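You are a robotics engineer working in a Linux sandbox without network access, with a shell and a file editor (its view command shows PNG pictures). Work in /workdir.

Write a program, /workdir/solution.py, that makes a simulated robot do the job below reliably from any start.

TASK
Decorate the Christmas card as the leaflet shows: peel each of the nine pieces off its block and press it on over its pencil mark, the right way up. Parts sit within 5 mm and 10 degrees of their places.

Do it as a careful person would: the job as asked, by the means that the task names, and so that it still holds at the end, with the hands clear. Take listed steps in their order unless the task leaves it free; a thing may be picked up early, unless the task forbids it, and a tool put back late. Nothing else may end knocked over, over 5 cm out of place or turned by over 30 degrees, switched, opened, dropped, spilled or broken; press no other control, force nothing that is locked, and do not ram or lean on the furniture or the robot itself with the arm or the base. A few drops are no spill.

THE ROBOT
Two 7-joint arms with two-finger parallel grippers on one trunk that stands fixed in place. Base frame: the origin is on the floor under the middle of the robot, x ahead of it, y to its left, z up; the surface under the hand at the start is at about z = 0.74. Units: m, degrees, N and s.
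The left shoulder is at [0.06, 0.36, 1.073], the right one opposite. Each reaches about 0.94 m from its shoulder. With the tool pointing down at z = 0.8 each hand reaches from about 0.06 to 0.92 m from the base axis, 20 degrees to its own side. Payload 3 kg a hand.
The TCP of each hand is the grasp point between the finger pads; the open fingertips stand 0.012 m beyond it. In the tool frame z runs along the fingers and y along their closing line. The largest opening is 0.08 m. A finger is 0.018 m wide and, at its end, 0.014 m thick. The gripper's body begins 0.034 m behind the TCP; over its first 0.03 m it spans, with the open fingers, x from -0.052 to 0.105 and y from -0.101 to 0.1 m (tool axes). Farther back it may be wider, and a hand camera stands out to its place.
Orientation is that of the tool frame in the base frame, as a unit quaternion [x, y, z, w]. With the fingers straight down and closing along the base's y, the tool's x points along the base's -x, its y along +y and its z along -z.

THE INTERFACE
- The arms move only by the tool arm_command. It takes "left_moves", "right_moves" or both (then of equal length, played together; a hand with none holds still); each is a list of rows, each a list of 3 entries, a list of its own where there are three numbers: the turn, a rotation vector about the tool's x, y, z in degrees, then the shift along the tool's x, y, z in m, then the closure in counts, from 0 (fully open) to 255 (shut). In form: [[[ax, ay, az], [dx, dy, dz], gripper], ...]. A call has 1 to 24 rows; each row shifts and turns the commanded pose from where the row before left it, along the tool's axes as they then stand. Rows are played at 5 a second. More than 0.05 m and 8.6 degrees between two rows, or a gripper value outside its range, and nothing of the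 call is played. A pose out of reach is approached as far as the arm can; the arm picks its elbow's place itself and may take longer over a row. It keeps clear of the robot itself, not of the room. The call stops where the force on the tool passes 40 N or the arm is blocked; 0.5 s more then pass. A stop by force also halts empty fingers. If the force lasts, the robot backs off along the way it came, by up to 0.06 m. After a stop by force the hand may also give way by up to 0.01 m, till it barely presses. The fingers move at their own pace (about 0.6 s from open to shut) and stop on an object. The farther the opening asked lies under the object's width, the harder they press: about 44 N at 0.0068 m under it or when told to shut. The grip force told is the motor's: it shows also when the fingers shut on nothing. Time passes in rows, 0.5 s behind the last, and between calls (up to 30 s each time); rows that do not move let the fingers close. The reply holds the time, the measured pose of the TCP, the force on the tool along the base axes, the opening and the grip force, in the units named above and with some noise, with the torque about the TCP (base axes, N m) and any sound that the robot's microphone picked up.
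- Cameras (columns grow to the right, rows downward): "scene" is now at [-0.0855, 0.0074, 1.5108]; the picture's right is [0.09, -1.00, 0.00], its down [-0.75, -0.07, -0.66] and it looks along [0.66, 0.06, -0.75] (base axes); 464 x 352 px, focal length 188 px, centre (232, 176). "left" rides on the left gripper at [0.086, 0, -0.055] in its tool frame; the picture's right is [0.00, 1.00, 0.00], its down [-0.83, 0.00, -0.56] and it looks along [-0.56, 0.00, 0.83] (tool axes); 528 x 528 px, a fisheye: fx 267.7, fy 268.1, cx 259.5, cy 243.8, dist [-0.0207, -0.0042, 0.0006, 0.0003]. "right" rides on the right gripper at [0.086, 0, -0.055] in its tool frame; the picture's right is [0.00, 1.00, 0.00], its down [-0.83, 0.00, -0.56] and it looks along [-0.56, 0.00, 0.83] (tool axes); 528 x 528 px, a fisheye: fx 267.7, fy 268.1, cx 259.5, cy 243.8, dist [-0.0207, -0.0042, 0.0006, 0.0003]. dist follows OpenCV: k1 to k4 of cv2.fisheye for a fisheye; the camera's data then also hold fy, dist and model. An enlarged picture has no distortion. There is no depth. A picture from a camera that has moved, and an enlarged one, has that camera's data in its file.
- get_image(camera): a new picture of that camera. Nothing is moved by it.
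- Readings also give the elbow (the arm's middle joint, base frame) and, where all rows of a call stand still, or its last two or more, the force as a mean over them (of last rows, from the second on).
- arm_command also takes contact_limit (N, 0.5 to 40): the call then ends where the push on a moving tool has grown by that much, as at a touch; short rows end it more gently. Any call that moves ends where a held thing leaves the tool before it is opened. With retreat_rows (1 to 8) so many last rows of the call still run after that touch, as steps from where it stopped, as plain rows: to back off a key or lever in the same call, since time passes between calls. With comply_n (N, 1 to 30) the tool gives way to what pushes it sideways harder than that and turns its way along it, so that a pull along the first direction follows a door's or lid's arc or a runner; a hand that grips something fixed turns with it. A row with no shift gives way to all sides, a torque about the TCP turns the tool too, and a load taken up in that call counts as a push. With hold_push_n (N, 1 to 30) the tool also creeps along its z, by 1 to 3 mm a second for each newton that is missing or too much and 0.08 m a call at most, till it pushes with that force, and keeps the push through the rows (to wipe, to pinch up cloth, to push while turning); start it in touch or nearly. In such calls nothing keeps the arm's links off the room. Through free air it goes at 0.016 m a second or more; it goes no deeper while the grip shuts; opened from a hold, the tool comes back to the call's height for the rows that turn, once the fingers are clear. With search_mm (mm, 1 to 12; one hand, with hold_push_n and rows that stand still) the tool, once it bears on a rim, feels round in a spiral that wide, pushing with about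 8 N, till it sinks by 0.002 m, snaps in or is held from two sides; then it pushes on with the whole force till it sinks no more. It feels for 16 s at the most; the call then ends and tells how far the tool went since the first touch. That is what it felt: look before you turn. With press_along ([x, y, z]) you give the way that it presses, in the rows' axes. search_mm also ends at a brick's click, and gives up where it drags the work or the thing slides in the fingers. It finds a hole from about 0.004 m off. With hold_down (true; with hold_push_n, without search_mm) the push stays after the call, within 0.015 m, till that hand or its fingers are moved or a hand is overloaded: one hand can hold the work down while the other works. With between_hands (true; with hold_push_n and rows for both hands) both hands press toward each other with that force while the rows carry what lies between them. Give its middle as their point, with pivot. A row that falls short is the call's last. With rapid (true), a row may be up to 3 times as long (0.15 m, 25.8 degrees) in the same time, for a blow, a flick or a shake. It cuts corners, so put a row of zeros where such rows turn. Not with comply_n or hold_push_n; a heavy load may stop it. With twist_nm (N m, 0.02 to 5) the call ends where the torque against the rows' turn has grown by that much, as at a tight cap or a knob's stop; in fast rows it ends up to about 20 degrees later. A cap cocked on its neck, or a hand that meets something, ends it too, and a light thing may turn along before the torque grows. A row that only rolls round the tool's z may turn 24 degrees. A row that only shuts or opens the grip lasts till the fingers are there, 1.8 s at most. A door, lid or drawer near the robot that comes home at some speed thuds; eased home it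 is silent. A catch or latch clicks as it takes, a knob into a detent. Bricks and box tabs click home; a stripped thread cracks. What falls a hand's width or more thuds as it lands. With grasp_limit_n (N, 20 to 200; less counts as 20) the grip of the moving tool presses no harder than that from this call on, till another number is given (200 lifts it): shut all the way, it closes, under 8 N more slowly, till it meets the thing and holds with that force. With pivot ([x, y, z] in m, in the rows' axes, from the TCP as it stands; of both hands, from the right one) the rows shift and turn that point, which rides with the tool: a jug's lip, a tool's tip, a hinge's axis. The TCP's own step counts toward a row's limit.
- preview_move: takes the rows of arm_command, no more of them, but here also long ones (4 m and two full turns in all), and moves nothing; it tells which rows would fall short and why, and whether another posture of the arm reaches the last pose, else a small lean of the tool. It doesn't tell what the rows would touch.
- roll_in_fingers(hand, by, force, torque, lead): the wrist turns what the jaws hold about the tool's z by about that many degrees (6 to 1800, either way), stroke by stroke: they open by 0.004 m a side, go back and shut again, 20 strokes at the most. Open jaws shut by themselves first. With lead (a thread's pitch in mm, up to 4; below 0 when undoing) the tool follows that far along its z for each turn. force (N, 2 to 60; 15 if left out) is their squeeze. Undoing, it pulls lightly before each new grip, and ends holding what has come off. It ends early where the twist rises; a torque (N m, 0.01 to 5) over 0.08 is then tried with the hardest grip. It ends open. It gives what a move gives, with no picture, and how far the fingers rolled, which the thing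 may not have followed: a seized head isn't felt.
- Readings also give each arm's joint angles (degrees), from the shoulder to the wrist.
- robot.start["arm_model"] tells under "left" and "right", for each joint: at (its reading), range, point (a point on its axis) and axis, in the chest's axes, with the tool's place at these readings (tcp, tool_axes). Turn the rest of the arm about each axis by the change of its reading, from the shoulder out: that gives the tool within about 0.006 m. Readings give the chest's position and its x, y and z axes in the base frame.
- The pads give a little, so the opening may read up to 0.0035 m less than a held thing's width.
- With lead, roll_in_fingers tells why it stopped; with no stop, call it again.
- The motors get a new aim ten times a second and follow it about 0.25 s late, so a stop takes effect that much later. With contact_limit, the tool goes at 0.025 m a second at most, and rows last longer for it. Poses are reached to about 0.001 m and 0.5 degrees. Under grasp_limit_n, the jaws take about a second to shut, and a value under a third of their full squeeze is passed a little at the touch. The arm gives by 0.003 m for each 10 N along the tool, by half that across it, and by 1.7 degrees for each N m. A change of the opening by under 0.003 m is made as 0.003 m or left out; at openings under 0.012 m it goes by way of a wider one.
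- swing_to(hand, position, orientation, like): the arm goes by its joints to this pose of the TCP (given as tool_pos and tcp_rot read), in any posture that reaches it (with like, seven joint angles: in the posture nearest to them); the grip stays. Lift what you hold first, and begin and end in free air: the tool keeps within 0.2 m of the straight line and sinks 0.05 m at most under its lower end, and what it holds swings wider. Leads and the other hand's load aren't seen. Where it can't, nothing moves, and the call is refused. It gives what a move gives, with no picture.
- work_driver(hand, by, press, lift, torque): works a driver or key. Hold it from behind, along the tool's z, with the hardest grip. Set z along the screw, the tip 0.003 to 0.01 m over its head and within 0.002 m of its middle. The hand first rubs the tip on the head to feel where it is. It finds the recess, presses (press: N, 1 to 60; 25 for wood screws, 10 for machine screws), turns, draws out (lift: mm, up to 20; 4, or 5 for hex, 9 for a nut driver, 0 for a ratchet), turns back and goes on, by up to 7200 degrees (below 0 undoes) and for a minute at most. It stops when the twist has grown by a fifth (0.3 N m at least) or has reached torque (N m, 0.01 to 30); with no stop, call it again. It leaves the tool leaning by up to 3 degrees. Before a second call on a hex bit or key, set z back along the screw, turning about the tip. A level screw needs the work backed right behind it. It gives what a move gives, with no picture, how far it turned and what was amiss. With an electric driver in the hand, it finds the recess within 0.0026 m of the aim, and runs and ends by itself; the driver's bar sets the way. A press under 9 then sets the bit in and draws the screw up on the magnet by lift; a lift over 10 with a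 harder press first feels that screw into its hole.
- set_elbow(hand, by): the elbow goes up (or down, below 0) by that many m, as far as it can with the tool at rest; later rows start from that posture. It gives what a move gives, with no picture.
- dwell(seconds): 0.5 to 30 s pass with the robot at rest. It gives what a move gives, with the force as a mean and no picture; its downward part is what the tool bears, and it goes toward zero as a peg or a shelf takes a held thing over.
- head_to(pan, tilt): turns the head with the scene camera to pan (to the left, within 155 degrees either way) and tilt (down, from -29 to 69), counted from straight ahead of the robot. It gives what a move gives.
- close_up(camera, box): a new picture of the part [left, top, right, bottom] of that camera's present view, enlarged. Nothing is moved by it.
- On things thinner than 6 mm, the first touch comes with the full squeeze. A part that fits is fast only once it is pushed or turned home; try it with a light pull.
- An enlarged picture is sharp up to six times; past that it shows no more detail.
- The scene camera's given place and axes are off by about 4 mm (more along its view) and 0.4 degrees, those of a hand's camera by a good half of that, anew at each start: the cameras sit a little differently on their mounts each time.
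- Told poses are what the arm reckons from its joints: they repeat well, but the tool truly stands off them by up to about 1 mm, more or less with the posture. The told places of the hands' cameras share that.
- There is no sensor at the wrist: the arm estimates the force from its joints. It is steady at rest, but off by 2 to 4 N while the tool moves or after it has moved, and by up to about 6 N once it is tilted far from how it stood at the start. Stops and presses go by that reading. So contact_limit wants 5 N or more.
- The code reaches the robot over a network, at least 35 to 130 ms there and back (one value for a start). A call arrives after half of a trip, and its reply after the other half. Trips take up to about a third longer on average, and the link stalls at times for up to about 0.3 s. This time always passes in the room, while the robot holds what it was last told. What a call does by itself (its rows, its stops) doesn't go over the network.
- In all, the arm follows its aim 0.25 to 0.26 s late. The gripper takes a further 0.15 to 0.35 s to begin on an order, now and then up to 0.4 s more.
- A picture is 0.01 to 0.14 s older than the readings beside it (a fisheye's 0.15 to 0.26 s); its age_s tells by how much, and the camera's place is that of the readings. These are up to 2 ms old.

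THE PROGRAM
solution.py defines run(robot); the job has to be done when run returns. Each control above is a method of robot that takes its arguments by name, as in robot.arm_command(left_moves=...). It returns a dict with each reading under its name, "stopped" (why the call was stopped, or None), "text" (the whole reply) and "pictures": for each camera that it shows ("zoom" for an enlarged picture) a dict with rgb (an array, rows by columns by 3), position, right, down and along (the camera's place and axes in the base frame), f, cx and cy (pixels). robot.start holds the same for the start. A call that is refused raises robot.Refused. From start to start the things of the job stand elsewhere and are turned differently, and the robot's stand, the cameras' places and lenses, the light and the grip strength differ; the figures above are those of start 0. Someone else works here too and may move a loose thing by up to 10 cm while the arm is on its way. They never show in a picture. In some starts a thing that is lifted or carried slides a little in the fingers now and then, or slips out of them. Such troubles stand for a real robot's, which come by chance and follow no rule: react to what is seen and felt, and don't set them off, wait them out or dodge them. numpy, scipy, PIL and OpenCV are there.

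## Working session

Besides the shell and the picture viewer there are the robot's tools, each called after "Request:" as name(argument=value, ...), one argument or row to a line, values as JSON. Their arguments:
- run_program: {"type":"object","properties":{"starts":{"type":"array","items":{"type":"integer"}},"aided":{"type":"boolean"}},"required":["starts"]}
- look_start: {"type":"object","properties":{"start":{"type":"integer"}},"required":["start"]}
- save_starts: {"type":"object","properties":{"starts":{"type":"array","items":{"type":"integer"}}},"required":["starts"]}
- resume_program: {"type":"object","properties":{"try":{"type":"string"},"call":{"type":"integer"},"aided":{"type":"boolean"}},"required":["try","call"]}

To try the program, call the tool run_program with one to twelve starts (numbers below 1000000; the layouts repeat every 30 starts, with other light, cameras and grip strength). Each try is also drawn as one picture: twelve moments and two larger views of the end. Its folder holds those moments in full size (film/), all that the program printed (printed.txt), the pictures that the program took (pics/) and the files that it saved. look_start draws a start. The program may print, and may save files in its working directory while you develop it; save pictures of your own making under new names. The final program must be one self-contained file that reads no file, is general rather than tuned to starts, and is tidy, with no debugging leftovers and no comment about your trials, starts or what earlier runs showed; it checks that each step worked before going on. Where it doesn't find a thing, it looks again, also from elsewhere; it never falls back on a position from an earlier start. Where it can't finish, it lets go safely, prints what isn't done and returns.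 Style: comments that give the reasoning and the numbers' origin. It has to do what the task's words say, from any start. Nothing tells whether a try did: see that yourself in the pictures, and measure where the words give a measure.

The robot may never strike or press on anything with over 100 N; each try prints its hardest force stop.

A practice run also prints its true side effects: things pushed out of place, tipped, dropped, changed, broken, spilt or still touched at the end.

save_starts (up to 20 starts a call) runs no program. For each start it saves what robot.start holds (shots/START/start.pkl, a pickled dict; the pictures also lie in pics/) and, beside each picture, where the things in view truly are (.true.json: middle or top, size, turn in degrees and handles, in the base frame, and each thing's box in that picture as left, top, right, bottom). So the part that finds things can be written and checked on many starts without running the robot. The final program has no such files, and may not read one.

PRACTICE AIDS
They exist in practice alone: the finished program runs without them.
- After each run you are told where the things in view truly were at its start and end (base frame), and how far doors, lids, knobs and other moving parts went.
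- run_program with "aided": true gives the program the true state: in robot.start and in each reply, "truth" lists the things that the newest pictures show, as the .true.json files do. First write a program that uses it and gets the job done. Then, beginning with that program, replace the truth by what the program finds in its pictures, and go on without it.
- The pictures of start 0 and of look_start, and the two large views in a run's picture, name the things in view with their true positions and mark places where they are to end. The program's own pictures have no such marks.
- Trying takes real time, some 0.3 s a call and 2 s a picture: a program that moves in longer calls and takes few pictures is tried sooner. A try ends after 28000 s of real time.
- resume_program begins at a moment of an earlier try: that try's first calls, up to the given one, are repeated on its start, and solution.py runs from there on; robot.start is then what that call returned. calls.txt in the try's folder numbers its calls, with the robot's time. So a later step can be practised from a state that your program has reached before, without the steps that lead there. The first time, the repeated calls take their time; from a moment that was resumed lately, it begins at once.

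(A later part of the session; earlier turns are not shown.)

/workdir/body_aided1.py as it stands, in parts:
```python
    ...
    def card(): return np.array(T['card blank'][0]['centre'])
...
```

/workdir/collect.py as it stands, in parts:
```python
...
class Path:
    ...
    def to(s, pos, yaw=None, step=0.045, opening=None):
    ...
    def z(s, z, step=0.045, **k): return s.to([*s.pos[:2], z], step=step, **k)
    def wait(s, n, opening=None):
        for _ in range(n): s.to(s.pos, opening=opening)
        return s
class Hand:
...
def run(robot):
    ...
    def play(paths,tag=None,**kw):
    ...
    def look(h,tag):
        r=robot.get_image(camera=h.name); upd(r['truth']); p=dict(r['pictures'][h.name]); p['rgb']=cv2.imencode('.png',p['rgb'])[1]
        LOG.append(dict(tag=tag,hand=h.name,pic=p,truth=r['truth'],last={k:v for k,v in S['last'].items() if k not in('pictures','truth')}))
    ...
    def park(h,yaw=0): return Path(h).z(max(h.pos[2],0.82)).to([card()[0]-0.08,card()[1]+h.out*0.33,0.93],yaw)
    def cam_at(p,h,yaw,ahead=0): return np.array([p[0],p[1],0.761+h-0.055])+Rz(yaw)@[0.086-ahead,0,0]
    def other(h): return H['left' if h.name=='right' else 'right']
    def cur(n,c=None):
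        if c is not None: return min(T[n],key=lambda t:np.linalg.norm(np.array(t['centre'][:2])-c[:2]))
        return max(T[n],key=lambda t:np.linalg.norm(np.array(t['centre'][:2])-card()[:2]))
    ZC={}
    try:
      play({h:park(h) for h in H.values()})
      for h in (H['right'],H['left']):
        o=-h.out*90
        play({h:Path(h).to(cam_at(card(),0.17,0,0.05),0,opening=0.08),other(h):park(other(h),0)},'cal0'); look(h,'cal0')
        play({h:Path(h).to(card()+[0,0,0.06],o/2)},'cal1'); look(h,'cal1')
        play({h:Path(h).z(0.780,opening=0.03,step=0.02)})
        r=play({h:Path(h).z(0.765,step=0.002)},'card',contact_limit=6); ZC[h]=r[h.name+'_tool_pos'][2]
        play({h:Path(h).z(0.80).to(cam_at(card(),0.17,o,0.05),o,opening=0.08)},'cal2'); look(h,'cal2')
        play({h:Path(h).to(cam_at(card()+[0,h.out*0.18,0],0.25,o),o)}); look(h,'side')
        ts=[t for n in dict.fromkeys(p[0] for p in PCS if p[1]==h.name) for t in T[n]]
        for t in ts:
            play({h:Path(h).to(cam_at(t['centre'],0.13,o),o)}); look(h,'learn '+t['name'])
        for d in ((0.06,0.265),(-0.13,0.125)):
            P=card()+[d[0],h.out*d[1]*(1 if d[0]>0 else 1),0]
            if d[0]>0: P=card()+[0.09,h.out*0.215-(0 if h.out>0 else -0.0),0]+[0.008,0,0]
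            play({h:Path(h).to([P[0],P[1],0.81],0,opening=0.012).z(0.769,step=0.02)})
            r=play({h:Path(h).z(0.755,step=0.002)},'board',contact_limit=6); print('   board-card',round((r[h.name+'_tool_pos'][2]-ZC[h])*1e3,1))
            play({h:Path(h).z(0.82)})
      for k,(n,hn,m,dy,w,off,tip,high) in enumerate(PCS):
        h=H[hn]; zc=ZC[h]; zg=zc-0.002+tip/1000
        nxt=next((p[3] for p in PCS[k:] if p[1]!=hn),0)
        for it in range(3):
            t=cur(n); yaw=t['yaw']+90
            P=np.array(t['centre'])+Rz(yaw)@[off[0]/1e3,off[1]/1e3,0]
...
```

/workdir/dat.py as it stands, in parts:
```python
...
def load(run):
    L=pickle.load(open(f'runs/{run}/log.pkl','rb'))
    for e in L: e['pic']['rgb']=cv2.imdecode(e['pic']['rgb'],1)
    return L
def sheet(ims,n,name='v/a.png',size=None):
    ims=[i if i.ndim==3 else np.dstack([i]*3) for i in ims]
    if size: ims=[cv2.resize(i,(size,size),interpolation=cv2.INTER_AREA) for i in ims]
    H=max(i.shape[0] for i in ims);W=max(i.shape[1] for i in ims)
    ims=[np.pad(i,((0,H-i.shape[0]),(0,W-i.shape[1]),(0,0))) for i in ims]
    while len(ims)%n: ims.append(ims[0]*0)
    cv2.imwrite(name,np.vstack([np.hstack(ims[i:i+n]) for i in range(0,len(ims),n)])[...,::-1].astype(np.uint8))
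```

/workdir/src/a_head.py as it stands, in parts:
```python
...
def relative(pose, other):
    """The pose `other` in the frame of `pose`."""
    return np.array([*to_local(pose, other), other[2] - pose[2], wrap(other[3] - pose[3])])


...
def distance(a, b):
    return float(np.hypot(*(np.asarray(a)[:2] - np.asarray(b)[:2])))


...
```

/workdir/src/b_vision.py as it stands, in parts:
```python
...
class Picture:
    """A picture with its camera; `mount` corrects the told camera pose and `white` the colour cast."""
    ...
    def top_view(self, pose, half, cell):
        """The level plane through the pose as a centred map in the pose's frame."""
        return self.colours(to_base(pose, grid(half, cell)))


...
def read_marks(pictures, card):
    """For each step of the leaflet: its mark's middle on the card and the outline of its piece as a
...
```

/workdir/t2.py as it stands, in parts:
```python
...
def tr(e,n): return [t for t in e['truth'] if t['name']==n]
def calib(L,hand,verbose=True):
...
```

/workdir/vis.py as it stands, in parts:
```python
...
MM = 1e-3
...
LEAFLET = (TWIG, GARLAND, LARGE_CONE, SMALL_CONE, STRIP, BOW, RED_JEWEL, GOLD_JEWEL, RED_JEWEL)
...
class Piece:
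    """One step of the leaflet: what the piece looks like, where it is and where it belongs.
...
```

```bash
cd /workdir && ls runs | tail -8 && ls runs/024_start1 && cat src/a_head.py src/b_vision.py src/c_piece.py > vis.py && python t4.py 2>&1 | head -80
```

```text
022_start0
023_start0
023_start30
023_start60
024_start1
024_start2
024_start6
024_start7
calls.txt
film
film.png
log.pkl
pics
printed.txt
solution.py
START 1
[('fir twig', [-125.0, -401.0]), ('holly garland', [0.0, -1.0]), ('greeting strip', [-1.0, -1.0])]
   learn holly garland [-0.9  0.8  0.   0.4] 0.905 flipped 0.906 0.38
   learn greeting strip [-0.8  0.4  0.  -0.3] 0.859 flipped 0.856 0.18
   learn red jewel [-0.4  0.1  0.   0. ] 0.982 flipped 0.981 0.01
   learn red jewel [-0.9 -0.3  0.   0. ] 0.978 flipped 0.981 0.01
   learn gold jewel [-1.8  1.3  0.   0. ] 0.959 flipped 0.955 0.01
[('ribbon bow', [-0.0, -2.0]), ('small pine cone', [-0.0, 0.0]), ('fir twig', [-2.0, 1.0]), ('holly garland', [123.0, 401.0]), ('large pine cone', [-0.0, 2.0])]
   learn fir twig [-0.5 -0.2  0.   1.2] 0.908 flipped 0.664 0.46
   learn large pine cone [-0.8 -0.5  0.   0.5] 0.915 flipped 0.794 0.24
   learn small pine cone [-0.6  0.4  0.   0.7] 0.883 flipped 0.833 0.07
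   learn wired ribbon bow [-1.  -0.3  0.   0.6] 0.96 flipped 0.303 0.11
   0 above  fir twig         [-0.1  1.9  0.4  1.1] 0.98 0.12   0 hover  fir twig         [-0.4  1.7  1.1  1.1] 0.97 0.16   0 after  fir twig         [-0.4  1.4  1.8  1.1] 0.95 0.18
   1 above  holly garland    [-1.5  0.6  0.7  0.4] 0.98 0.21   1 hover  holly garland    [-1.6 -0.3  0.5  0.6] 0.95 0.2   1 after  holly garland    [-0.6 -0.5  0.8  0.5] 0.94 0.2
   2 above  large pine cone  [0.5 0.1 0.3 0.6] 1.0 0.1   2 hover  large pine cone  [0.7 0.1 0.1 0.1] 0.99 0.09   2 after  large pine cone  [1.  1.  0.3 0.5] 0.99 0.09
   3 above  small pine cone  [2.1 1.2 0.2 0.3] 0.99 0.06   3 hover  small pine cone  [0.7 0.9 0.  0.5] 0.99 0.05   3 after  small pine cone  [0.5 0.9 0.4 0.5] 0.98 0.05
   4 above  greeting strip   [-0.7 -0.   0.1 -0.3] 0.98 0.11   4 hover  greeting strip   [-0.3 -0.4 -0.1 -0.2] 0.96 0.12   4 after  greeting strip   [-0.9  0.3  0.2 -0.3] 0.96 0.11
   5 above  ribbon bow       [-2.7  1.1  0.   0.2] 0.77 0.07   5 hover  ribbon bow       [-4.1  1.6  0.   0.4] 0.63 0.09   5 after  ribbon bow       [-1.   1.4  0.   0. ] 0.85 0.04
   6 above  red jewel        [-0.8 -3.2  0.   5. ] 0.74 0.01   6 hover  red jewel        [-2.9 -0.3  0.   5. ] 0.61 0.01   6 after  red jewel        [-0.9 -2.3  0.   5. ] 0.66 0.01
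   7 above  gold jewel       [-0.8 -2.1  0.   5. ] 0.66 0.01   7 hover  gold jewel       [-1.  -0.3  0.   5. ] 0.97 0.01   7 lost   gold jewel       [-1.  -0.2  0.   5. ] 0.58 0.01
   8 above  red jewel        [-0.7 -3.2  0.   5. ] 0.74 0.01   8 hover  red jewel        [ 0.8 -1.6  0.   5. ] 0.97 0.01   8 lost   red jewel        [-0.3 -1.1  0.   5. ] 0.69 0.01
START 2
[('fir twig', [-122.0, -403.0]), ('holly garland', [3.0, -3.0]), ('greeting strip', [2.0, -3.0]), ('red jewel', [4.0, -1.0])]
   learn holly garland [2.9 2.2 0.  0.5] 0.9 flipped 0.901 0.37
   learn greeting strip [ 3.3  0.9  0.  -0.3] 0.822 flipped 0.828 0.17
   learn red jewel [4.1 1.6 0.  0. ] 0.979 flipped 0.98 0.01
   learn red jewel [2.6 1.2 0.  0. ] 0.975 flipped 0.98 0.01
   learn gold jewel [2.7 1.2 0.  0. ] 0.974 flipped 0.974 0.01
[('ribbon bow', [-1.0, 2.0]), ('small pine cone', [1.0, 3.0]), ('fir twig', [0.0, 2.0]), ('holly garland', [125.0, 402.0]), ('large pine cone', [-0.0, 1.0])]
   learn fir twig [ 1.3  0.1  0.  -0.1] 0.88 flipped 0.645 0.39
   learn large pine cone [ 0.6 -0.7  0.  -1.1] 0.907 flipped 0.793 0.23
   learn small pine cone [ 0.1 -0.3  0.  -0.4] 0.907 flipped 0.845 0.07
   learn wired ribbon bow [-0.3  0.2  0.  -1. ] 0.961 flipped 0.303 0.1
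   0 above  fir twig         [-0.9  1.1  0.1 -0. ] 0.98 0.16   0 hover  fir twig         [-1.5  0.3  0.4 -0. ] 0.97 0.21   0 after  fir twig         [-1.8  1.5  1.8 -0.1] 0.96 0.16
   1 above  holly garland    [ 2.1  2.7 -0.4  0.6] 0.98 0.2   1 hover  holly garland    [1.5 2.6 0.4 0.7] 0.96 0.19   1 after  holly garland    [ 2.   3.2 -1.1  0.6] 0.94 0.2
   2 above  large pine cone  [-0.6 -0.6 -0.2 -1.2] 1.0 0.09   2 hover  large pine cone  [ 0.2  0.2  0.4 -1.7] 0.99 0.1   2 after  large pine cone  [-1.   0.7 -0.7 -1.6] 0.98 0.09
   3 above  small pine cone  [ 0.9  0.7  0.4 -0.8] 0.99 0.05   3 hover  small pine cone  [-2.3  1.1  2.9  3.7] 0.4 0.06   3 after  small pine cone  [-0.3  1.4  0.4 -0.5] 0.98 0.05
   4 above  greeting strip   [ 2.7 -0.5 -0.8 -0.5] 0.97 0.11   4 hover  greeting strip   [ 3.7 -0.  -0.2 -0.3] 0.96 0.1   4 after  greeting strip   [ 2.1 -1.2 -1.4 -0.4] 0.94 0.12
   5 above  ribbon bow       [-3.3  0.9  0.  -0.8] 0.77 0.11   5 hover  ribbon bow       [-4.2  0.6  0.  -0.1] 0.63 0.08   5 after  ribbon bow       [-1.5  0.3  0.  -0.5] 0.84 0.04
   6 above  red jewel        [ 2.1 -1.9  0.   5. ] 0.73 0.01   6 hover  red jewel        [ 1.2 -1.9  0.   5. ] 0.44 0.01   6 after  red jewel        [ 2.1 -0.9  0.   5. ] 0.71 0.01
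   7 above  gold jewel       [ 2.1 -0.8  0.   5. ] 0.63 0.01   7 hover  gold jewel       [ 2.3 -2.8  0.   5. ] 0.44 0.01   7 after  gold jewel       [ 2.1 -1.8  0.   5. ] 0.59 0.01
   8 above  red jewel        [2.1 0.2 0.  5. ] 0.74 0.01   8 hover  red jewel        [2.1 0.1 0.  5. ] 0.51 0.01   8 after  red jewel        [ 1.2 -1.9  0.   5. ] 0.72 0.01
START 6
[('fir twig', [-125.0, -401.0]), ('holly garland', [0.0, -1.0]), ('greeting strip', [-0.0, -2.0]), ('red jewel', [-1.0, -2.0])]
   learn holly garland [-0.3  1.7  0.  -0. ] 0.917 flipped 0.921 0.39
   learn greeting strip [-0.2  0.3  0.  -0.4] 0.884 flipped 0.888 0.18
   learn red jewel [-0.6  0.7  0.   0. ] 0.984 flipped 0.981 0.01
   learn red jewel [-0.3  0.2  0.   0. ] 0.991 flipped 0.99 0.01
   learn gold jewel [-0.3  0.6  0.   0. ] 0.975 flipped 0.971 0.01
[('ribbon bow', [1.0, 1.0]), ('small pine cone', [2.0, 2.0]), ('fir twig', [0.0, 2.0]), ('holly garland', [126.0, 402.0]), ('large pine cone', [1.0, 1.0])]
   learn fir twig [ 1.2 -0.3  0.  -0. ] 0.916 flipped 0.666 0.39
   learn large pine cone [ 0.9 -0.2  0.  -0.2] 0.921 flipped 0.801 0.19
   learn small pine cone [ 0.7 -0.7  0.  -0.3] 0.904 flipped 0.846 0.08
   learn wired ribbon bow [-0.4 -0.5  0.  -0.5] 0.958 flipped 0.299 0.11
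   0 above  fir twig         [-0.1  0.4  0.7 -0.2] 0.98 0.13   0 hover  fir twig         [-0.9 -0.4  0.9 -0.2] 0.97 0.19   0 after  fir twig         [-0.8 -0.2  2.5 -0.2] 0.95 0.21
   1 above  holly garland    [ 0.7  2.  -0.3 -0. ] 0.99 0.19   1 hover  holly garland    [ 0.3  1.7 -0.5 -0. ] 0.96 0.2   1 after  holly garland    [ 0.6 -1.2 -1.  -0.1] 0.94 0.19
   2 above  large pine cone  [ 0.7  0.5  0.3 -0.2] 1.0 0.08   2 hover  large pine cone  [ 0.1  0.8  0.8 -0.6] 0.99 0.09   2 after  large pine cone  [-0.1  0.5  0.5 -0.6] 0.99 0.08
   3 above  small pine cone  [ 1.1  0.4  0.2 -0.5] 0.99 0.05   3 hover  small pine cone  [-0.   0.1  0.2  0. ] 0.98 0.06   3 after  small pine cone  [-0.4 -0.2  0.8  0.1] 0.98 0.06
   4 above  greeting strip   [ 0.  -1.6 -0.3  0.2] 0.97 0.12   4 hover  greeting strip   [-0.4 -1.9 -0.3  0.1] 0.95 0.14   4 after  greeting strip   [ 0.1 -1.6 -1.   0. ] 0.93 0.16
   5 above  ribbon bow       [-3.5  0.   0.  -0.2] 0.77 0.09   5 hover  ribbon bow       [-3.2  0.3  0.   0.6] 0.64 0.05   5 after  ribbon bow       [-0.  -0.1  0.  -0.2] 0.84 0.04
   6 above  red jewel        [ 1.2 -2.1  0.   5. ] 0.79 0.01   6 hover  red jewel        [ 2.1 -0.9  0.   5. ] 0.52 0.01   6 after  red jewel        [ 0.2 -2.   0.   5. ] 0.73 0.01
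   7 above  gold jewel       [ 2.2 -1.9  0.   5. ] 0.69 0.01   7 hover  gold jewel       [ 1.5 -4.1  0.   5. ] 0.34 0.01   7 after  gold jewel       [ 0.3 -2.   0.   5. ] 0.6 0.01
   8 above  red jewel        [ 0.4 -3.   0.   5. ] 0.77 0.01   8 hover  red jewel        [ 2.1 -0.8  0.   5. ] 0.44 0.01   8 after  red jewel        [ 1.1 -2.   0.   5. ] 0.71 0.01
START 7
[('fir twig', [-125.0, -402.0]), ('holly garland', [-0.0, -2.0]), ('greeting strip', [-1.0, -4.0]), ('red jewel', [-2.0, -4.0])]
   learn holly garland [ 0.2  0.   0.  -0.9] 0.899 flipped 0.903 0.36
   learn greeting strip [ 0.  -0.8  0.  -1.1] 0.867 flipped 0.871 0.16
   learn red jewel [ 0.7 -0.9  0.   0. ] 0.976 flipped 0.984 0.01
   learn red jewel [ 0.3 -0.9  0.   0. ] 0.979 flipped 0.984 0.01
   learn gold jewel [ 0.2 -0.8  0.   0. ] 0.99 flipped 0.987 0.01
[('ribbon bow', [-0.0, 1.0]), ('small pine cone', [0.0, 2.0]), ('fir twig', [-1.0, 1.0]), ('holly garland', [124.0, 401.0]), ('large pine cone', [-1.0, 0.0])]
   learn fir twig [-0.3 -1.8  0.  -0.1] 0.913 flipped 0.657 0.4
   learn large pine cone [ 0.1 -0.1  0.  -0.3] 0.945 flipped 0.819 0.22
   learn small pine cone [-0.3  1.1  0.  -0.4] 0.955 flipped 0.887 0.07
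   learn wired ribbon bow [-1.2  0.3  0.  -0.2] 0.963 flipped 0.305 0.1
   0 above  fir twig         [-0.4 -0.7  0.1 -0.1] 0.98 0.14   0 hover  fir twig         [-1.  -0.3  1.   0. ] 0.96 0.21   0 after  fir twig         [-0.8 -1.  -0.5  0.1] 0.95 0.2
   1 above  holly garland    [ 1.5  1.1 -0.3 -0.9] 0.98 0.16   1 hover  holly garland    [ 1.8  0.6 -0.4 -1. ] 0.96 0.16   1 after  holly garland    [ 2.4 -0.4 -0.1 -1. ] 0.96 0.23
   2 above  large pine cone  [-0.9  0.2  0.2 -0.3] 1.0 0.16   2 hover  large pine cone  [-0.4  0.6  0.2 -0.7] 0.98 0.17   2 after  large pine cone  [-0.9  0.1 -0.  -0.3] 0.98 0.11
   3 above  small pine cone  [-0.7 -0.7  1.1 -1. ] 0.99 0.05   3 hover  small pine cone  [-0.3 -1.2  0.7  0.1] 0.99 0.06   3 after  small pine cone  [-1.3 -0.8  0.5  0.1] 0.98 0.04
   4 above  greeting strip   [ 1.7 -2.2 -0.9 -1. ] 0.96 0.08   4 hover  greeting strip   [ 1.5 -2.6  0.1 -0.1] 0.95 0.1   4 after  greeting strip   [ 1.4 -2.1 -1.   0.3] 0.94 0.08
```

View /workdir/start0/pics/000_scene.png

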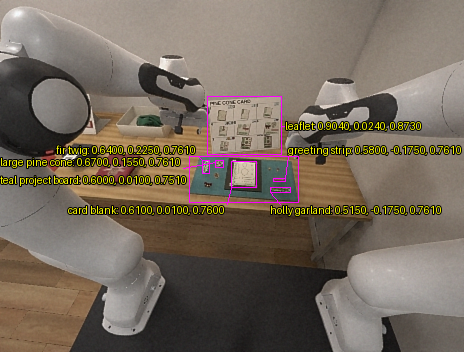

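```bash
cd /workdir && cat > t5.py <<'EOF'
from t2 import *; import sys
NAMES={'ribbon bow':'wired ribbon bow'}
def true(e,kind,near=None):
    ts=tr(e,NAMES.get(kind.name,kind.name))
    if not ts: return None
    t=ts[0] if near is None else min(ts,key=lambda t:distance(t['centre'],near))
    return np.array([*t['centre'][:2],t['centre'][2]-t['size'][2]/2,t['yaw']+90])
def err(p,t): return (relative(t,p)*[1e3,1e3,1e3,1]).round(1)
if __name__=='__main__':
  ims=[]
  for s in (2,7):
    L=load(f'024_start{s}'); C={h:calib(L,h,False) for h in ('left','right')}
    pic=lambda e:Picture(e['pic'],e['last'][e['hand']+'_grip_width'],*C[e['hand']][:2])
    M=read_marks(C['left'][3],C['left'][2]); P=[Piece(k,*m) for k,m in zip(LEAFLET,M)]
    row1=[];row2=[]
    for e in L:
        if e['tag'][0] in '567':
            pc=P[int(e['tag'][0])]; p=pic(e); tool=np.array(e['last'][e['hand']+'_tool_pos']); t=true(e,pc.kind,tool)
            t[3]=90 if e['hand']=='right' else 0
            rgb,seen=p.top_view(t+[0,0,pc.face,0],0.028,0.3*MM)
            v=pc.look(rgb,seen,0.3*MM)
            a=np.clip(rgb,0,255)*np.where(seen,1,0.6)[...,None]; n=len(a)//2; a[n,:]=a[n,:]*0.5+100; a[:,n]=a[:,n]*0.5+100
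            row1.append(a[::-1,::-1]); row2.append((255*v)[::-1,::-1])
    ims+=row1+row2
  sheet(ims,9)
EOF
python t5.py
```

```text
(no output)
```

View /workdir/v/a.png

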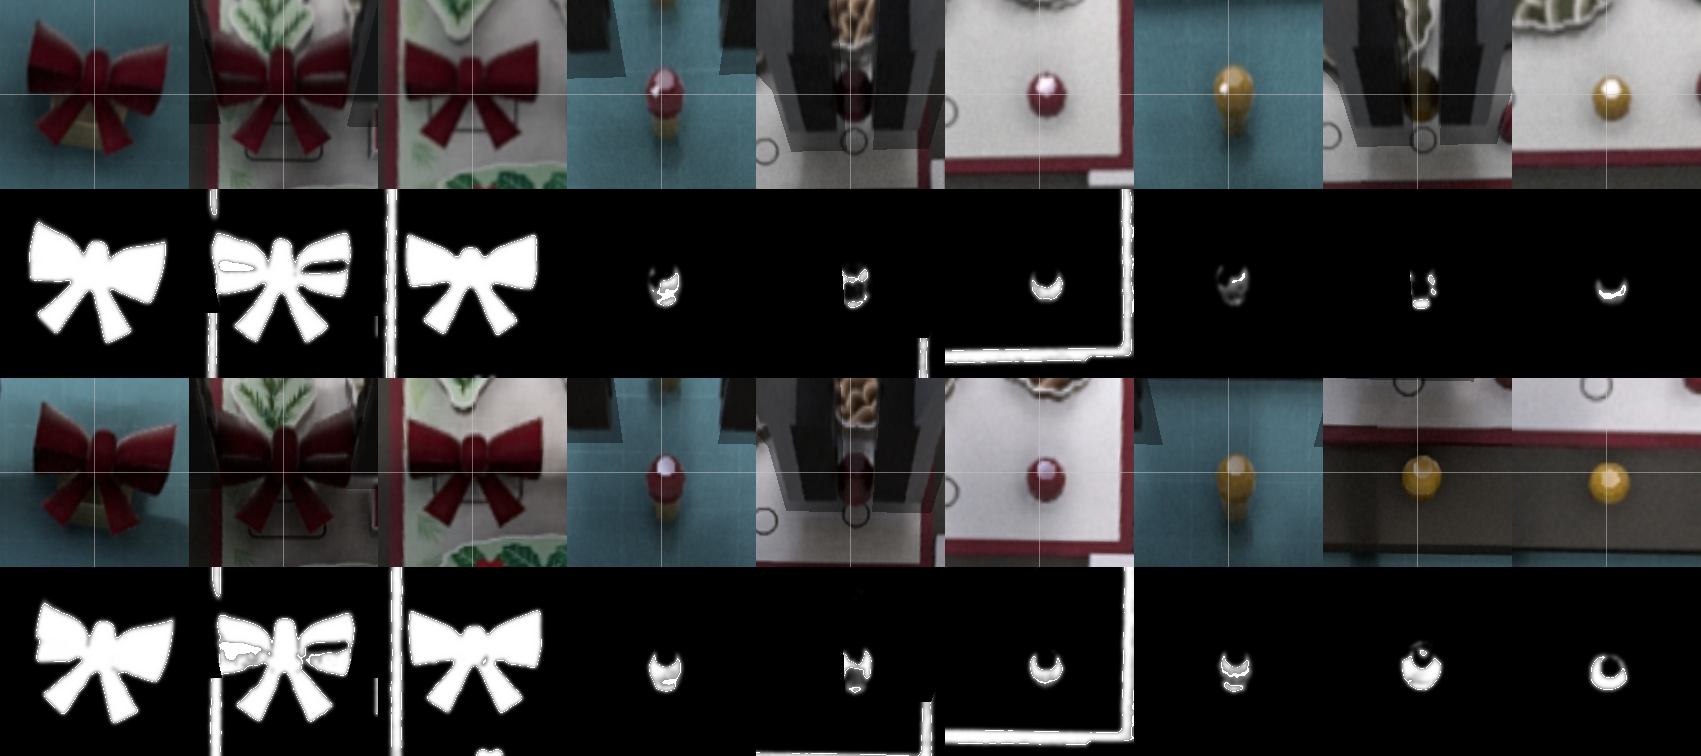

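```bash
cd /workdir && cut -c1-190 runs/024_start2/printed.txt | head -60; python t2.py | cut -c1-900
```

```text
cal0     t=4.1 right [0.4961 0.01   0.8755] err [ 0.1  0.  -0.5] F [-3.3, 0.7, -0.8] w 0.08 0.0  []
cal0     t=4.1 left [0.38   0.3398 0.9303] err [ 0.  -0.2  0.3] F [-0.2, 0.9, -1.3] w 0.08 0.0  []
cal1     t=6.0 right [0.4603 0.0098 0.8197] err [ 0.3 -0.2 -0.3] F [-1.6, 0.4, 0.0] w 0.08 0.1  []
card     t=9.1 right [0.4598 0.0096 0.7732] err [-0.2 -0.4  8.2] F [-1.9, -1.0, 0.2] w 0.0301 0.1  []
cal2     t=11.1 right [0.4603 0.0456 0.8762] err [ 0.3 -0.4  0.2] F [-2.2, -0.3, -1.4] w 0.0797 0.0  []
board    t=25.4 right [ 0.5577 -0.2058  0.7622] err [-0.3 -0.8  7.2] F [-2.7, -0.3, 0.0] w 0.0115 0.0  []
   board-card -11.0
board    t=30.5 right [ 0.33   -0.115   0.7622] err [0.  0.  7.2] F [-2.5, 0.3, 0.7] w 0.0115 0.0  []
   board-card -11.0
cal0     t=33.7 left [0.4955 0.0098 0.8758] err [-0.5 -0.2 -0.2] F [0.7, 1.3, -1.9] w 0.08 0.2  []
cal0     t=33.7 right [ 0.3788 -0.3206  0.9304] err [-1.2 -0.6  0.4] F [-1.5, 1.5, 0.1] w 0.0115 0.0  []
cal1     t=35.5 left [0.4604 0.0106 0.8192] err [ 0.4  0.6 -0.8] F [1.4, 0.2, -0.8] w 0.08 0.0  []
card     t=38.7 left [0.4596 0.0108 0.7727] err [-0.4  0.8  7.7] F [0.8, 0.6, 0.8] w 0.0301 0.1  []
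cal2     t=40.7 left [ 0.4598 -0.0252  0.8766] err [-0.2  0.8  0.6] F [0.5, 0.6, -0.9] w 0.0797 0.0  []
board    t=51.8 left [0.5577 0.2257 0.7619] err [-0.3  0.7  6.9] F [-0.8, 1.3, 0.0] w 0.0121 0.1  []
   board-card -10.8
board    t=56.9 left [0.3296 0.135  0.7621] err [-0.4  0.   7.1] F [0.2, 0.9, 0.4] w 0.0121 0.2  []
   board-card -10.6
above    t=60.8 left [0.4843 0.2253 0.7901] err [-0.7  0.3 -0.6] F [0.1, 1.3, -0.5] w 0.04 0.1  []
above    t=60.8 right [ 0.3789 -0.3206  0.9297] err [-1.1 -0.6 -0.3] F [-1.0, 0.3, 1.5] w 0.0115 0.1  []
== fir twig [0.49, 0.225, 0.761] -90.0
grip     t=63.6 left [0.4845 0.2253 0.7718] err [-0.5  0.3 -0.2] F [0.7, 0.9, -0.2] w 0.0267 17.9  []
hover    t=66.3 left [0.4847 0.0508 0.7817] err [-0.3  0.8 -0.3] F [-0.1, -0.3, -1.1] w 0.0267 17.9  []
    [0.49, 0.051, 0.771] -90.0 0 [0.769, 0.773]
press    t=68.2 left [0.4847 0.0508 0.773 ] err [-0.3  0.8  4. ] F [-2.3, 2.9, 10.9] w 0.0267 18.0  []
top      t=72.5 left [0.4848 0.0505 0.776 ] err [-0.2  0.5  4.8] F [-3.3, 3.2, 12.6] w 0.0 12.9  []
after    t=74.1 left [0.4842 0.0506 0.8374] err [-0.8  0.6 -0.3] F [0.3, 0.8, -0.5] w 0.0797 0.0  []
    RESULT fir twig [-0.  0.  3.] -90.0 0 [0.761, 0.764] [0.46 0.01 0.76]
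above    t=77.2 right [ 0.3644 -0.176   0.7912] err [-0.6 -1.   0. ] F [-1.8, 1.0, -1.0] w 0.0375 0.2  []
above    t=77.2 left [0.3789 0.3401 0.9297] err [-1.1  0.1 -0.3] F [1.5, 0.8, -1.2] w 0.0797 0.0  []
== holly garland [0.365, -0.175, 0.761] -90.0
grip     t=79.8 right [ 0.3643 -0.1757  0.7724] err [-0.7 -0.7 -0.1] F [-4.4, 0.2, 0.1] w 0.0229 18.0  []
hover    t=82.5 right [0.3918 0.0091 0.7833] err [-0.2 -0.9  0.8] F [-1.6, 1.6, 0.3] w 0.0229 18.0  []
    [0.392, 0.01, 0.771] -90.0 0 [0.77, 0.773]
press    t=84.3 right [0.3921 0.0088 0.7738] err [ 0.1 -1.2  4.3] F [-5.1, -1.9, 9.9] w 0.0229 17.8  []
top      t=88.6 right [0.3919 0.0086 0.7765] err [-0.1 -1.4  4.8] F [-4.1, -0.8, 11.4] w 0.0 0.0  []
after    t=90.3 right [0.3915 0.0086 0.8386] err [-0.5 -1.4  0.4] F [-2.2, -0.3, -0.7] w 0.0794 0.0  []
    RESULT holly garland [ 0. -1.  3.] -90.0 0 [0.761, 0.765] [0.46 0.01 0.76]
above    t=94.1 left [0.5195 0.1559 0.7911] err [-0.5  0.9  0.4] F [0.0, 0.5, -0.3] w 0.0698 0.1  []
above    t=94.1 right [ 0.3795 -0.3205  0.9297] err [-0.5 -0.5 -0.3] F [-2.5, 1.2, -0.5] w 0.0794 0.1  []
== large pine cone [0.52, 0.155, 0.761] -110.0
grip     t=97.1 left [0.5199 0.1562 0.7721] err [-0.1  1.2  0.1] F [0.6, 0.9, -1.1] w 0.0524 18.3  []
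hover    t=99.6 left [0.468  0.0062 0.7826] err [0.  0.2 0.6] F [0.6, 0.5, -1.5] w 0.0524 17.6  []
    [0.468, 0.005, 0.771] -90.0 0 [0.769, 0.773]
press    t=101.5 left [0.4683 0.0065 0.7734] err [0.3 0.5 4.4] F [-2.4, 3.6, 8.9] w 0.0524 18.5  []
top      t=106.6 left [0.4682 0.0065 0.776 ] err [0.2 0.5 4.8] F [-2.2, 2.9, 8.6] w 0.0 0.1  []
after    t=107.7 left [0.4674 0.0066 0.8386] err [-0.6  0.6  0.9] F [-0.4, 0.1, -0.8] w 0.0797 0.0  []
    RESULT large pine cone [ 0. -1.  3.] -90.0 0 [0.761, 0.765] [0.46 0.01 0.76]
above    t=110.4 left [0.4297 0.1561 0.7907] err [-0.3  1.1 -0. ] F [0.2, 0.4, -0.4] w 0.0446 0.0  []
== small pine cone [0.43, 0.155, 0.761] -65.0
grip     t=113.2 left [0.4296 0.1557 0.7727] err [-0.4  0.7  0.7] F [0.4, 0.5, -0.5] w 0.0264 18.2  []
hover    t=115.8 left [0.521  0.0088 0.7826] err [0.  0.8 0.6] F [-0.4, 1.1, -0.9] w 0.0264 18.3  []
    [0.517, 0.012, 0.774] -116.0 10 [0.769, 0.78]
press    t=117.7 left [0.521  0.0088 0.7726] err [0.  0.8 3.6] F [-3.4, 2.0, 6.7] w 0.0264 18.3  []
top      t=122.0 left [0.5214 0.0089 0.7757] err [0.4 0.9 4.5] F [-3.6, 3.5, 8.7] w 0.0 18.7  []
after    t=123.6 left [0.5206 0.0089 0.8385] err [-0.4  0.9  0.8] F [0.0, 1.1, -0.2] w 0.08 0.1  []
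    RESULT small pine cone [-5.  3.  3.] -117.0 0 [0.761, 0.764] [0.46 0.01 0.76]
above    t=127.0 right [ 0.4299 -0.1762  0.7907] err [-0.1 -1.2 -0.5] F [-2.1, -0.4, -0.4] w 0.0756 0.1  []
above    t=127.0 left [0.3808 0.3409 0.9317] err [0.8 0.9 1.7] F [0.7, 0.6, -0.8] w 0.08 0.0  []
== greeting strip [0.43, -0.175, 0.761] -84.0
right mount [3.11 0.83 1.41] [ 0.03 -0.13 -0.21] card err [-0.81  0.01  0.   -0.01] rms 0.26 white [1.   1.02 0.98] [array([-2. , -2.4,  0.5,  0.1]), array([-0.1, -3.1,  0.7, -0.3]), array([ 1.6, -1.4,  1.3, -0.2])]
   marks [[30.0, 39.9], [-68.0, -0.4], [7.8, -4.2], [60.8, -2.1], [-37.2, -24.1], [-38.1, 35.6], [61.5, -42.0], [29.6, -45.0], [-4.2, -43.0]] 0.41
left mount [-0.41  0.03 -4.43] [ 0.31  0.7  -0.89] card err [0.82 1.16 0.   1.17] rms 0.34 white [1.02 1.03 0.95] [array([ 4.5,  0.3, -3.4, -0.1]), array([ 1.8, -2. , -2.8, -0. ]), array([-0.1, -2.3, -3.4,  0.2])]
   marks [[29.9, 40.0], [-68.0, 0.1], [8.0, -4.1], [60.9, -1.9], [-37.0, -24.0], [-37.9, 36.0], [61.8, -41.9], [29.9, -45.0], [-4.0, -42.7]] 0.27
side [-0.2 -1.1  0.1]; side [2.5 1.  1.2]; 0 above None; 0 hover [1.7 1.3 1. ]; 0 after [1.7 0.9 1. ]; 1 above None; 1 hover None; 1 after [ 0.1 -0.7  0. ]; 2 above [3.6 0.1 0.9]; 2 hover [1.2 0.1 1. ]; 2 after [1.  0.2 1.2]; 3 above [3.7 2.8 1.2]; 3 hover [ 0.9 -0.3  1.4]; 3 after [ 1.1 -0.6  1.2]; 4 above [-0.9 -1.1  0. ]; 4 hover [-0.8 -0.5  0.2]; 4 after [-0.5 -0.1 -0.1]; 5 above [3.7 3.4 1.2]; 5 hover [1.3 2.5 1.3]; 5 after [1.5 2.1 1.3]; 6 above None; 6 hover None; 6 after [-1.5 -1.6  0.2]; 7 above [-2.2 -1.3  0.4]; 7 hover [-0.5 -1.5  0.2]; 7 lost [-0.3 -1.   0.3]; 8 above None; 8 hover [-1.  -2.1  0.3]; 8 lost [-0.  -1.1  0.2]; final [ 0.3 -0.4  0.3]; 0.010738541000000268
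right mount [-2.67  2.41  3.98] [ 0.45  0.02 -0.97] card err [ 2.55 -0.19  0.    0.66] rms 0.61 white [0.99 1.01 1.  ] [array([ 0. ,  3.8,  3.4, -0.3]), array([-2. , -1. ,  2.4, -0.3]), array([-1.3, -2.7,  2.7, -0.1])]
   marks [[30.0, 40.2], [-68.2, -0.6], [7.8, -4.2], [61.0, -2.0], [-37.4, -24.2], [-38.1, 35.5], [61.8, -42.0], [29.8, -45.0], [-4.2, -43.0]] 0.37
left mount [ 0.01 -0.82 -5.31] [ 0.36 -0.03  0.59] card err [ 0.3   0.43  0.   -0.34] rms 0.3 white [0.98 1.02 1.  ] [array([ 5.3, -0.2, -3.3,  0.1]), array([ 3.3, -2.4, -3.1,  0.3]), array([-0.4, -4.5, -3.2,  0.3])]
   marks [[29.9, 40.0], [-68.1, 0.1], [7.9, -4.0], [61.0, -2.0], [-37.1, -24.0], [-38.2, 35.9], [61.6, -42.0], [29.9, -44.9], [-4.1, -42.9]] 0.26
side [ 1.7 -2.9  0.6]; side [-0.7  3.2 -0.3]; 0 above None; 0 hover [-0.1  2.4  0.1]; 0 after [-0.8  1.5 -0.3]; 1 above None; 1 hover None; 1 after [2.6 1.4 0.8]; 2 above [-1.8  2.6 -1.3]; 2 hover [ 0.4 -0.5 -0.6]; 2 after [-0.6  0.9 -0.3]; 3 above [-0.9  1.7 -0.5]; 3 hover [-0.1  1.4 -0.8]; 3 after [ 0.5  1.4 -0.5]; 4 above None; 4 hover [2.3 0.1 0.7]; 4 after [ 1.4 -0.8  0.5]; 5 above None; 5 hover [-1.   1.  -0.7]; 5 after [-1.   1.  -0.5]; 6 above None; 6 hover [ 1.8 -0.9  1. ]; 6 after [ 2.  -0.2  0.7]; 7 above None; 7 hover [ 2.3 -0.9  0.8]; 7 after [ 0.7 -0.6  0.6]; 8 above None; 8 hover [3.  1.2 1. ]; 8 after [ 1.9 -1.2  0.4]; final [3.  0.2 0.7]; 0.009318047999999912
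right mount [-2.4   0.07  4.91] [ 0.28 -0.22  0.51] card err [ 0.16 -0.95  0.   -0.64] rms 0.36 white [1.02 1.01 0.96] [array([-1.8,  1.5,  4.7,  0.1]), array([-3.4, -0.4,  4.8, -0.2]), array([-2.3, -2.7,  3.4, -0.1])]
   marks [[29.9, 39.8], [-67.9, -0.1], [8.0, -4.1], [60.9, -2.2], [-36.8, -23.9], [-37.8, 36.0], [61.9, -42.0], [30.0, -44.9], [-3.8, -42.9]] 0.24
left mount [-0.93  0.41 -0.19] [-0.05  0.08  0.21] card err [ 0.92  0.58  0.   -0.15] rms 0.18 white [1.02 1.01 0.97] [array([ 0.4,  1. , -0.1, -0.1]), array([ 1.2,  1.1, -0.6, -0. ]), array([ 1.3,  0.9, -0.7,  0.1])]
   marks [[29.6, 39.8], [-67.9, 0.3], [7.8, -4.1], [60.9, -2.0], [-37.0, -23.9], [-38.0, 35.9], [61.6, -41.9], [29.6, -44.8], [-4.0, -42.9]] 0.26
side [ 1.7 -3.2 -0.6]; side [ 0.6  2.5 -0.1]; 0 above [ 0.2  1.7 -0.1]; 0 hover [ 1.1  0.9 -0.3]; 0 after [ 0.1  0.5 -0.2]; 1 above None; 1 hover [-0.7 -1.6 -0.4]; 1 after [-0.8 -4.2 -0.3]; 2 above [-0.1  1.8 -1.1]; 2 hover [ 0.8  0.3 -0.1]; 2 after [ 0.6 -0.  -0.2]; 3 above [ 0.2  1.1 -0.3]; 3 hover [ 0.3  0.8 -0.2]; 3 after [ 0.8  0.5 -0.2]; 4 above None; 4 hover [-0.3 -2.6 -0.4]; 4 after [-1.5 -2.3 -0.5]; 5 above [-1.6  0.4 -0.3]; 5 hover [-0.5  0.3 -0.3]; 5 after [ 0.  -0.1 -0.1]; 6 above None; 6 hover [ 0.5 -0.9 -0.5]; 6 after [ 0.6 -0.6 -0.6]; 7 above None; 7 hover [ 0.2 -0.3 -0.7]; 7 after [ 0.4 -1.  -0.4]; 8 above None; 8 hover [ 0.9 -0.3 -0.3]; 8 after [ 1.3 -1.3 -0.4]; final [ 0.8 -1.8 -0.3]; 0.00961294800000001
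right mount [-0.66  3.39  2.66] [ 0.5  -0.69  0.78] card err [ 1.07 -1.72  0.   -1.1 ] rms 0.52 white [1.11 1.01 0.88] [array([-1.3,  0.3,  1.5,  0.1]), array([-3.4, -2.6,  1.1, -0.2]), array([-0.7, -4.3,  1.2, -0.2])]
   marks [[30.0, 39.9], [-68.4, -0.3], [7.8, -4.4], [61.1, -2.0], [-37.5, -24.1], [-38.2, 35.8], [61.9, -42.1], [29.8, -45.0], [-4.2, -43.0]] 0.36
left mount [-0.47  1.05 -2.19] [ 0.05 -0.03  0.13] card err [-0.75 -0.09  0.   -0.09] rms 0.18 white [1.09 1.01 0.9 ] [array([-0.2,  0.3, -2.5,  0. ]), array([-0.1,  0. , -2.4, -0. ]), array([-0.3, -0.6, -2. ,  0.2])]
   marks [[29.9, 40.0], [-67.9, 0.4], [7.9, -4.0], [61.0, -1.9], [-37.1, -23.9], [-38.0, 36.0], [62.0, -41.9], [29.9, -44.9], [-4.2, -42.7]] 0.37
side [ 3.2 -6.  -1.2]; side [-1.1  2.8  0. ]; 0 above [-2.2  0.8 -0.1]; 0 hover [-0.  -0.7 -0.4]; 0 after [-0.7  0.4 -0.1]; 1 above None; 1 hover [ 2.3 -2.1 -1.2]; 1 after [ 1.5 -2.8 -0.9]; 2 above [-1.7  1.2 -0.6]; 2 hover [-1.5 -0.4 -0.3]; 2 after [-0.4  0.3 -0.2]; 3 above [-0.6 -1.3 -0.4]; 3 hover [ 0.5 -1.   0.2]; 3 after [-0.2  0.7 -0.2]; 4 above None; 4 hover [ 1.4 -3.4 -1.1]; 4 after [ 0.  -2.6 -1.1]; 5 above None; 5 hover [-1.3 -0.1 -0.3]; 5 after [-0.8 -0.5 -0.2]; 6 above None; 6 hover [ 3.  -0.7 -0.9]; 6 after [ 3.6 -1.  -1.4]; 7 above [ 4.3 -3.  -0.6]; 7 hover [ 4.2 -0.9 -0.9]; 7 lost [ 3.1 -3.2 -1.2]; 8 above None; 8 hover [ 2.2 -2.4 -1. ]; 8 after [ 3.2 -2.5 -1.2]; final [ 1.9 -1.9 -1. ]; 0.011738371999999941
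```

```bash
cd /workdir && python - <<'EOF'
s=open('collect.py').read()
a=s.index("    try:\n      play({h:park(h)")
s=s[:a]+'''    try:
      play({h:park(h) for h in H.values()})
      for h in (H['right'],H['left']):
        o=-h.out*90
        def looks(tag):
            look(h,tag+'a'); robot.dwell(seconds=0.5); look(h,tag+'b'); robot.dwell(seconds=1); look(h,tag+'c')
        play({h:Path(h).to(cam_at(card(),0.17,0,0.05),0,opening=0.08),other(h):park(other(h),0)}); looks('cal0')
        play({h:Path(h).to(card()+[0,0,0.06],o/2)}); looks('cal1')
        play({h:Path(h).z(0.80).to(cam_at(card(),0.17,o,0.05),o,opening=0.08)}); looks('cal2')
        play({h:Path(h).to(card()+[0,0,0.05],0).wait(1)}); looks('low0')
        play({h:Path(h).to(card()+[0,0,0.05],o).wait(1)}); looks('low90')
        play({h:Path(h).to(cam_at(card(),0.12,0,0.02),0).wait(2)}); looks('top0')
        play({h:Path(h).to(cam_at(card(),0.12,o,0.02),o).wait(2)}); looks('top90')
    finally:
      pickle.dump(LOG,open('log.pkl','wb'))
'''
open('solution.py','w').write(s)
EOF
```

```text
(no output)
```

Request:
run_program(
  starts=[2,7],
  aided=true,
)

```text
start 2: the program ran to its end; ended at 79 s after 85 calls; force stops 0; side effects: none; picture: runs/025_start2/film.png
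truly, at the start (base frame, m): fir twig middle [0.49, 0.225, 0.761], turned -90.0 degrees; holly garland middle [0.365, -0.175, 0.761], turned -90.0 degrees; large pine cone middle [0.52, 0.155, 0.761], turned -110.0 degrees; small pine cone middle [0.43, 0.155, 0.761], turned -65.0 degrees; greeting strip middle [0.43, -0.175, 0.761], turned -84.0 degrees; wired ribbon bow middle [0.36, 0.19, 0.764], turned -100.0 degrees; red jewel middle [0.505, -0.175, 0.762], turned -90.0 degrees; gold jewel middle [0.505, -0.13, 0.762], turned -90.0 degrees; red jewel middle [0.505, -0.22, 0.762], turned -90.0 degrees; card blank middle [0.46, 0.01, 0.76], turned -90.0 degrees; teal project board middle [0.45, 0.01, 0.751], turned -90.0 degrees; leaflet middle [0.751, 0.037, 0.873], turned -87.0 degrees
truly, at the end (base frame, m): fir twig middle [0.49, 0.225, 0.761], turned -90.0 degrees; holly garland middle [0.365, -0.175, 0.761], turned -90.0 degrees; large pine cone middle [0.52, 0.155, 0.761], turned -110.0 degrees; small pine cone middle [0.43, 0.155, 0.761], turned -65.0 degrees; greeting strip middle [0.43, -0.175, 0.761], turned -84.0 degrees; wired ribbon bow middle [0.36, 0.19, 0.764], turned -100.0 degrees; red jewel middle [0.505, -0.175, 0.762], turned -90.0 degrees; gold jewel middle [0.505, -0.13, 0.762], turned -90.0 degrees; red jewel middle [0.505, -0.22, 0.762], turned -90.0 degrees; card blank middle [0.46, 0.01, 0.76], turned -90.0 degrees; teal project board middle [0.45, 0.01, 0.751], turned -90.0 degrees; leaflet middle [0.751, 0.037, 0.873], turned -87.0 degrees

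start 7: the program ran to its end; ended at 81 s after 85 calls; force stops 0; side effects: none; picture: runs/025_start7/film.png
truly, at the start (base frame, m): fir twig middle [0.54, 0.125, 0.761], turned -90.0 degrees; holly garland middle [0.415, -0.275, 0.761], turned -90.0 degrees; large pine cone middle [0.57, 0.055, 0.761], turned -110.0 degrees; small pine cone middle [0.48, 0.055, 0.761], turned -65.0 degrees; greeting strip middle [0.48, -0.275, 0.761], turned -84.0 degrees; wired ribbon bow middle [0.41, 0.09, 0.764], turned -100.0 degrees; red jewel middle [0.555, -0.275, 0.762], turned -90.0 degrees; gold jewel middle [0.555, -0.23, 0.762], turned -90.0 degrees; red jewel middle [0.555, -0.32, 0.762], turned -90.0 degrees; leaflet middle [0.781, -0.04, 0.873], turned -94.0 degrees; card blank middle [0.51, -0.09, 0.76], turned -90.0 degrees; teal project board middle [0.5, -0.09, 0.751], turned -90.0 degrees
truly, at the end (base frame, m): fir twig middle [0.54, 0.125, 0.761], turned -90.0 degrees; holly garland middle [0.415, -0.275, 0.761], turned -90.0 degrees; large pine cone middle [0.57, 0.055, 0.761], turned -110.0 degrees; small pine cone middle [0.48, 0.055, 0.761], turned -65.0 degrees; greeting strip middle [0.48, -0.275, 0.761], turned -84.0 degrees; wired ribbon bow middle [0.41, 0.09, 0.764], turned -100.0 degrees; red jewel middle [0.555, -0.275, 0.762], turned -90.0 degrees; gold jewel middle [0.555, -0.23, 0.762], turned -90.0 degrees; red jewel middle [0.555, -0.32, 0.762], turned -90.0 degrees; card blank middle [0.51, -0.09, 0.76], turned -90.0 degrees; teal project board middle [0.5, -0.09, 0.751], turned -90.0 degrees; leaflet middle [0.781, -0.04, 0.873], turned -94.0 degrees
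```

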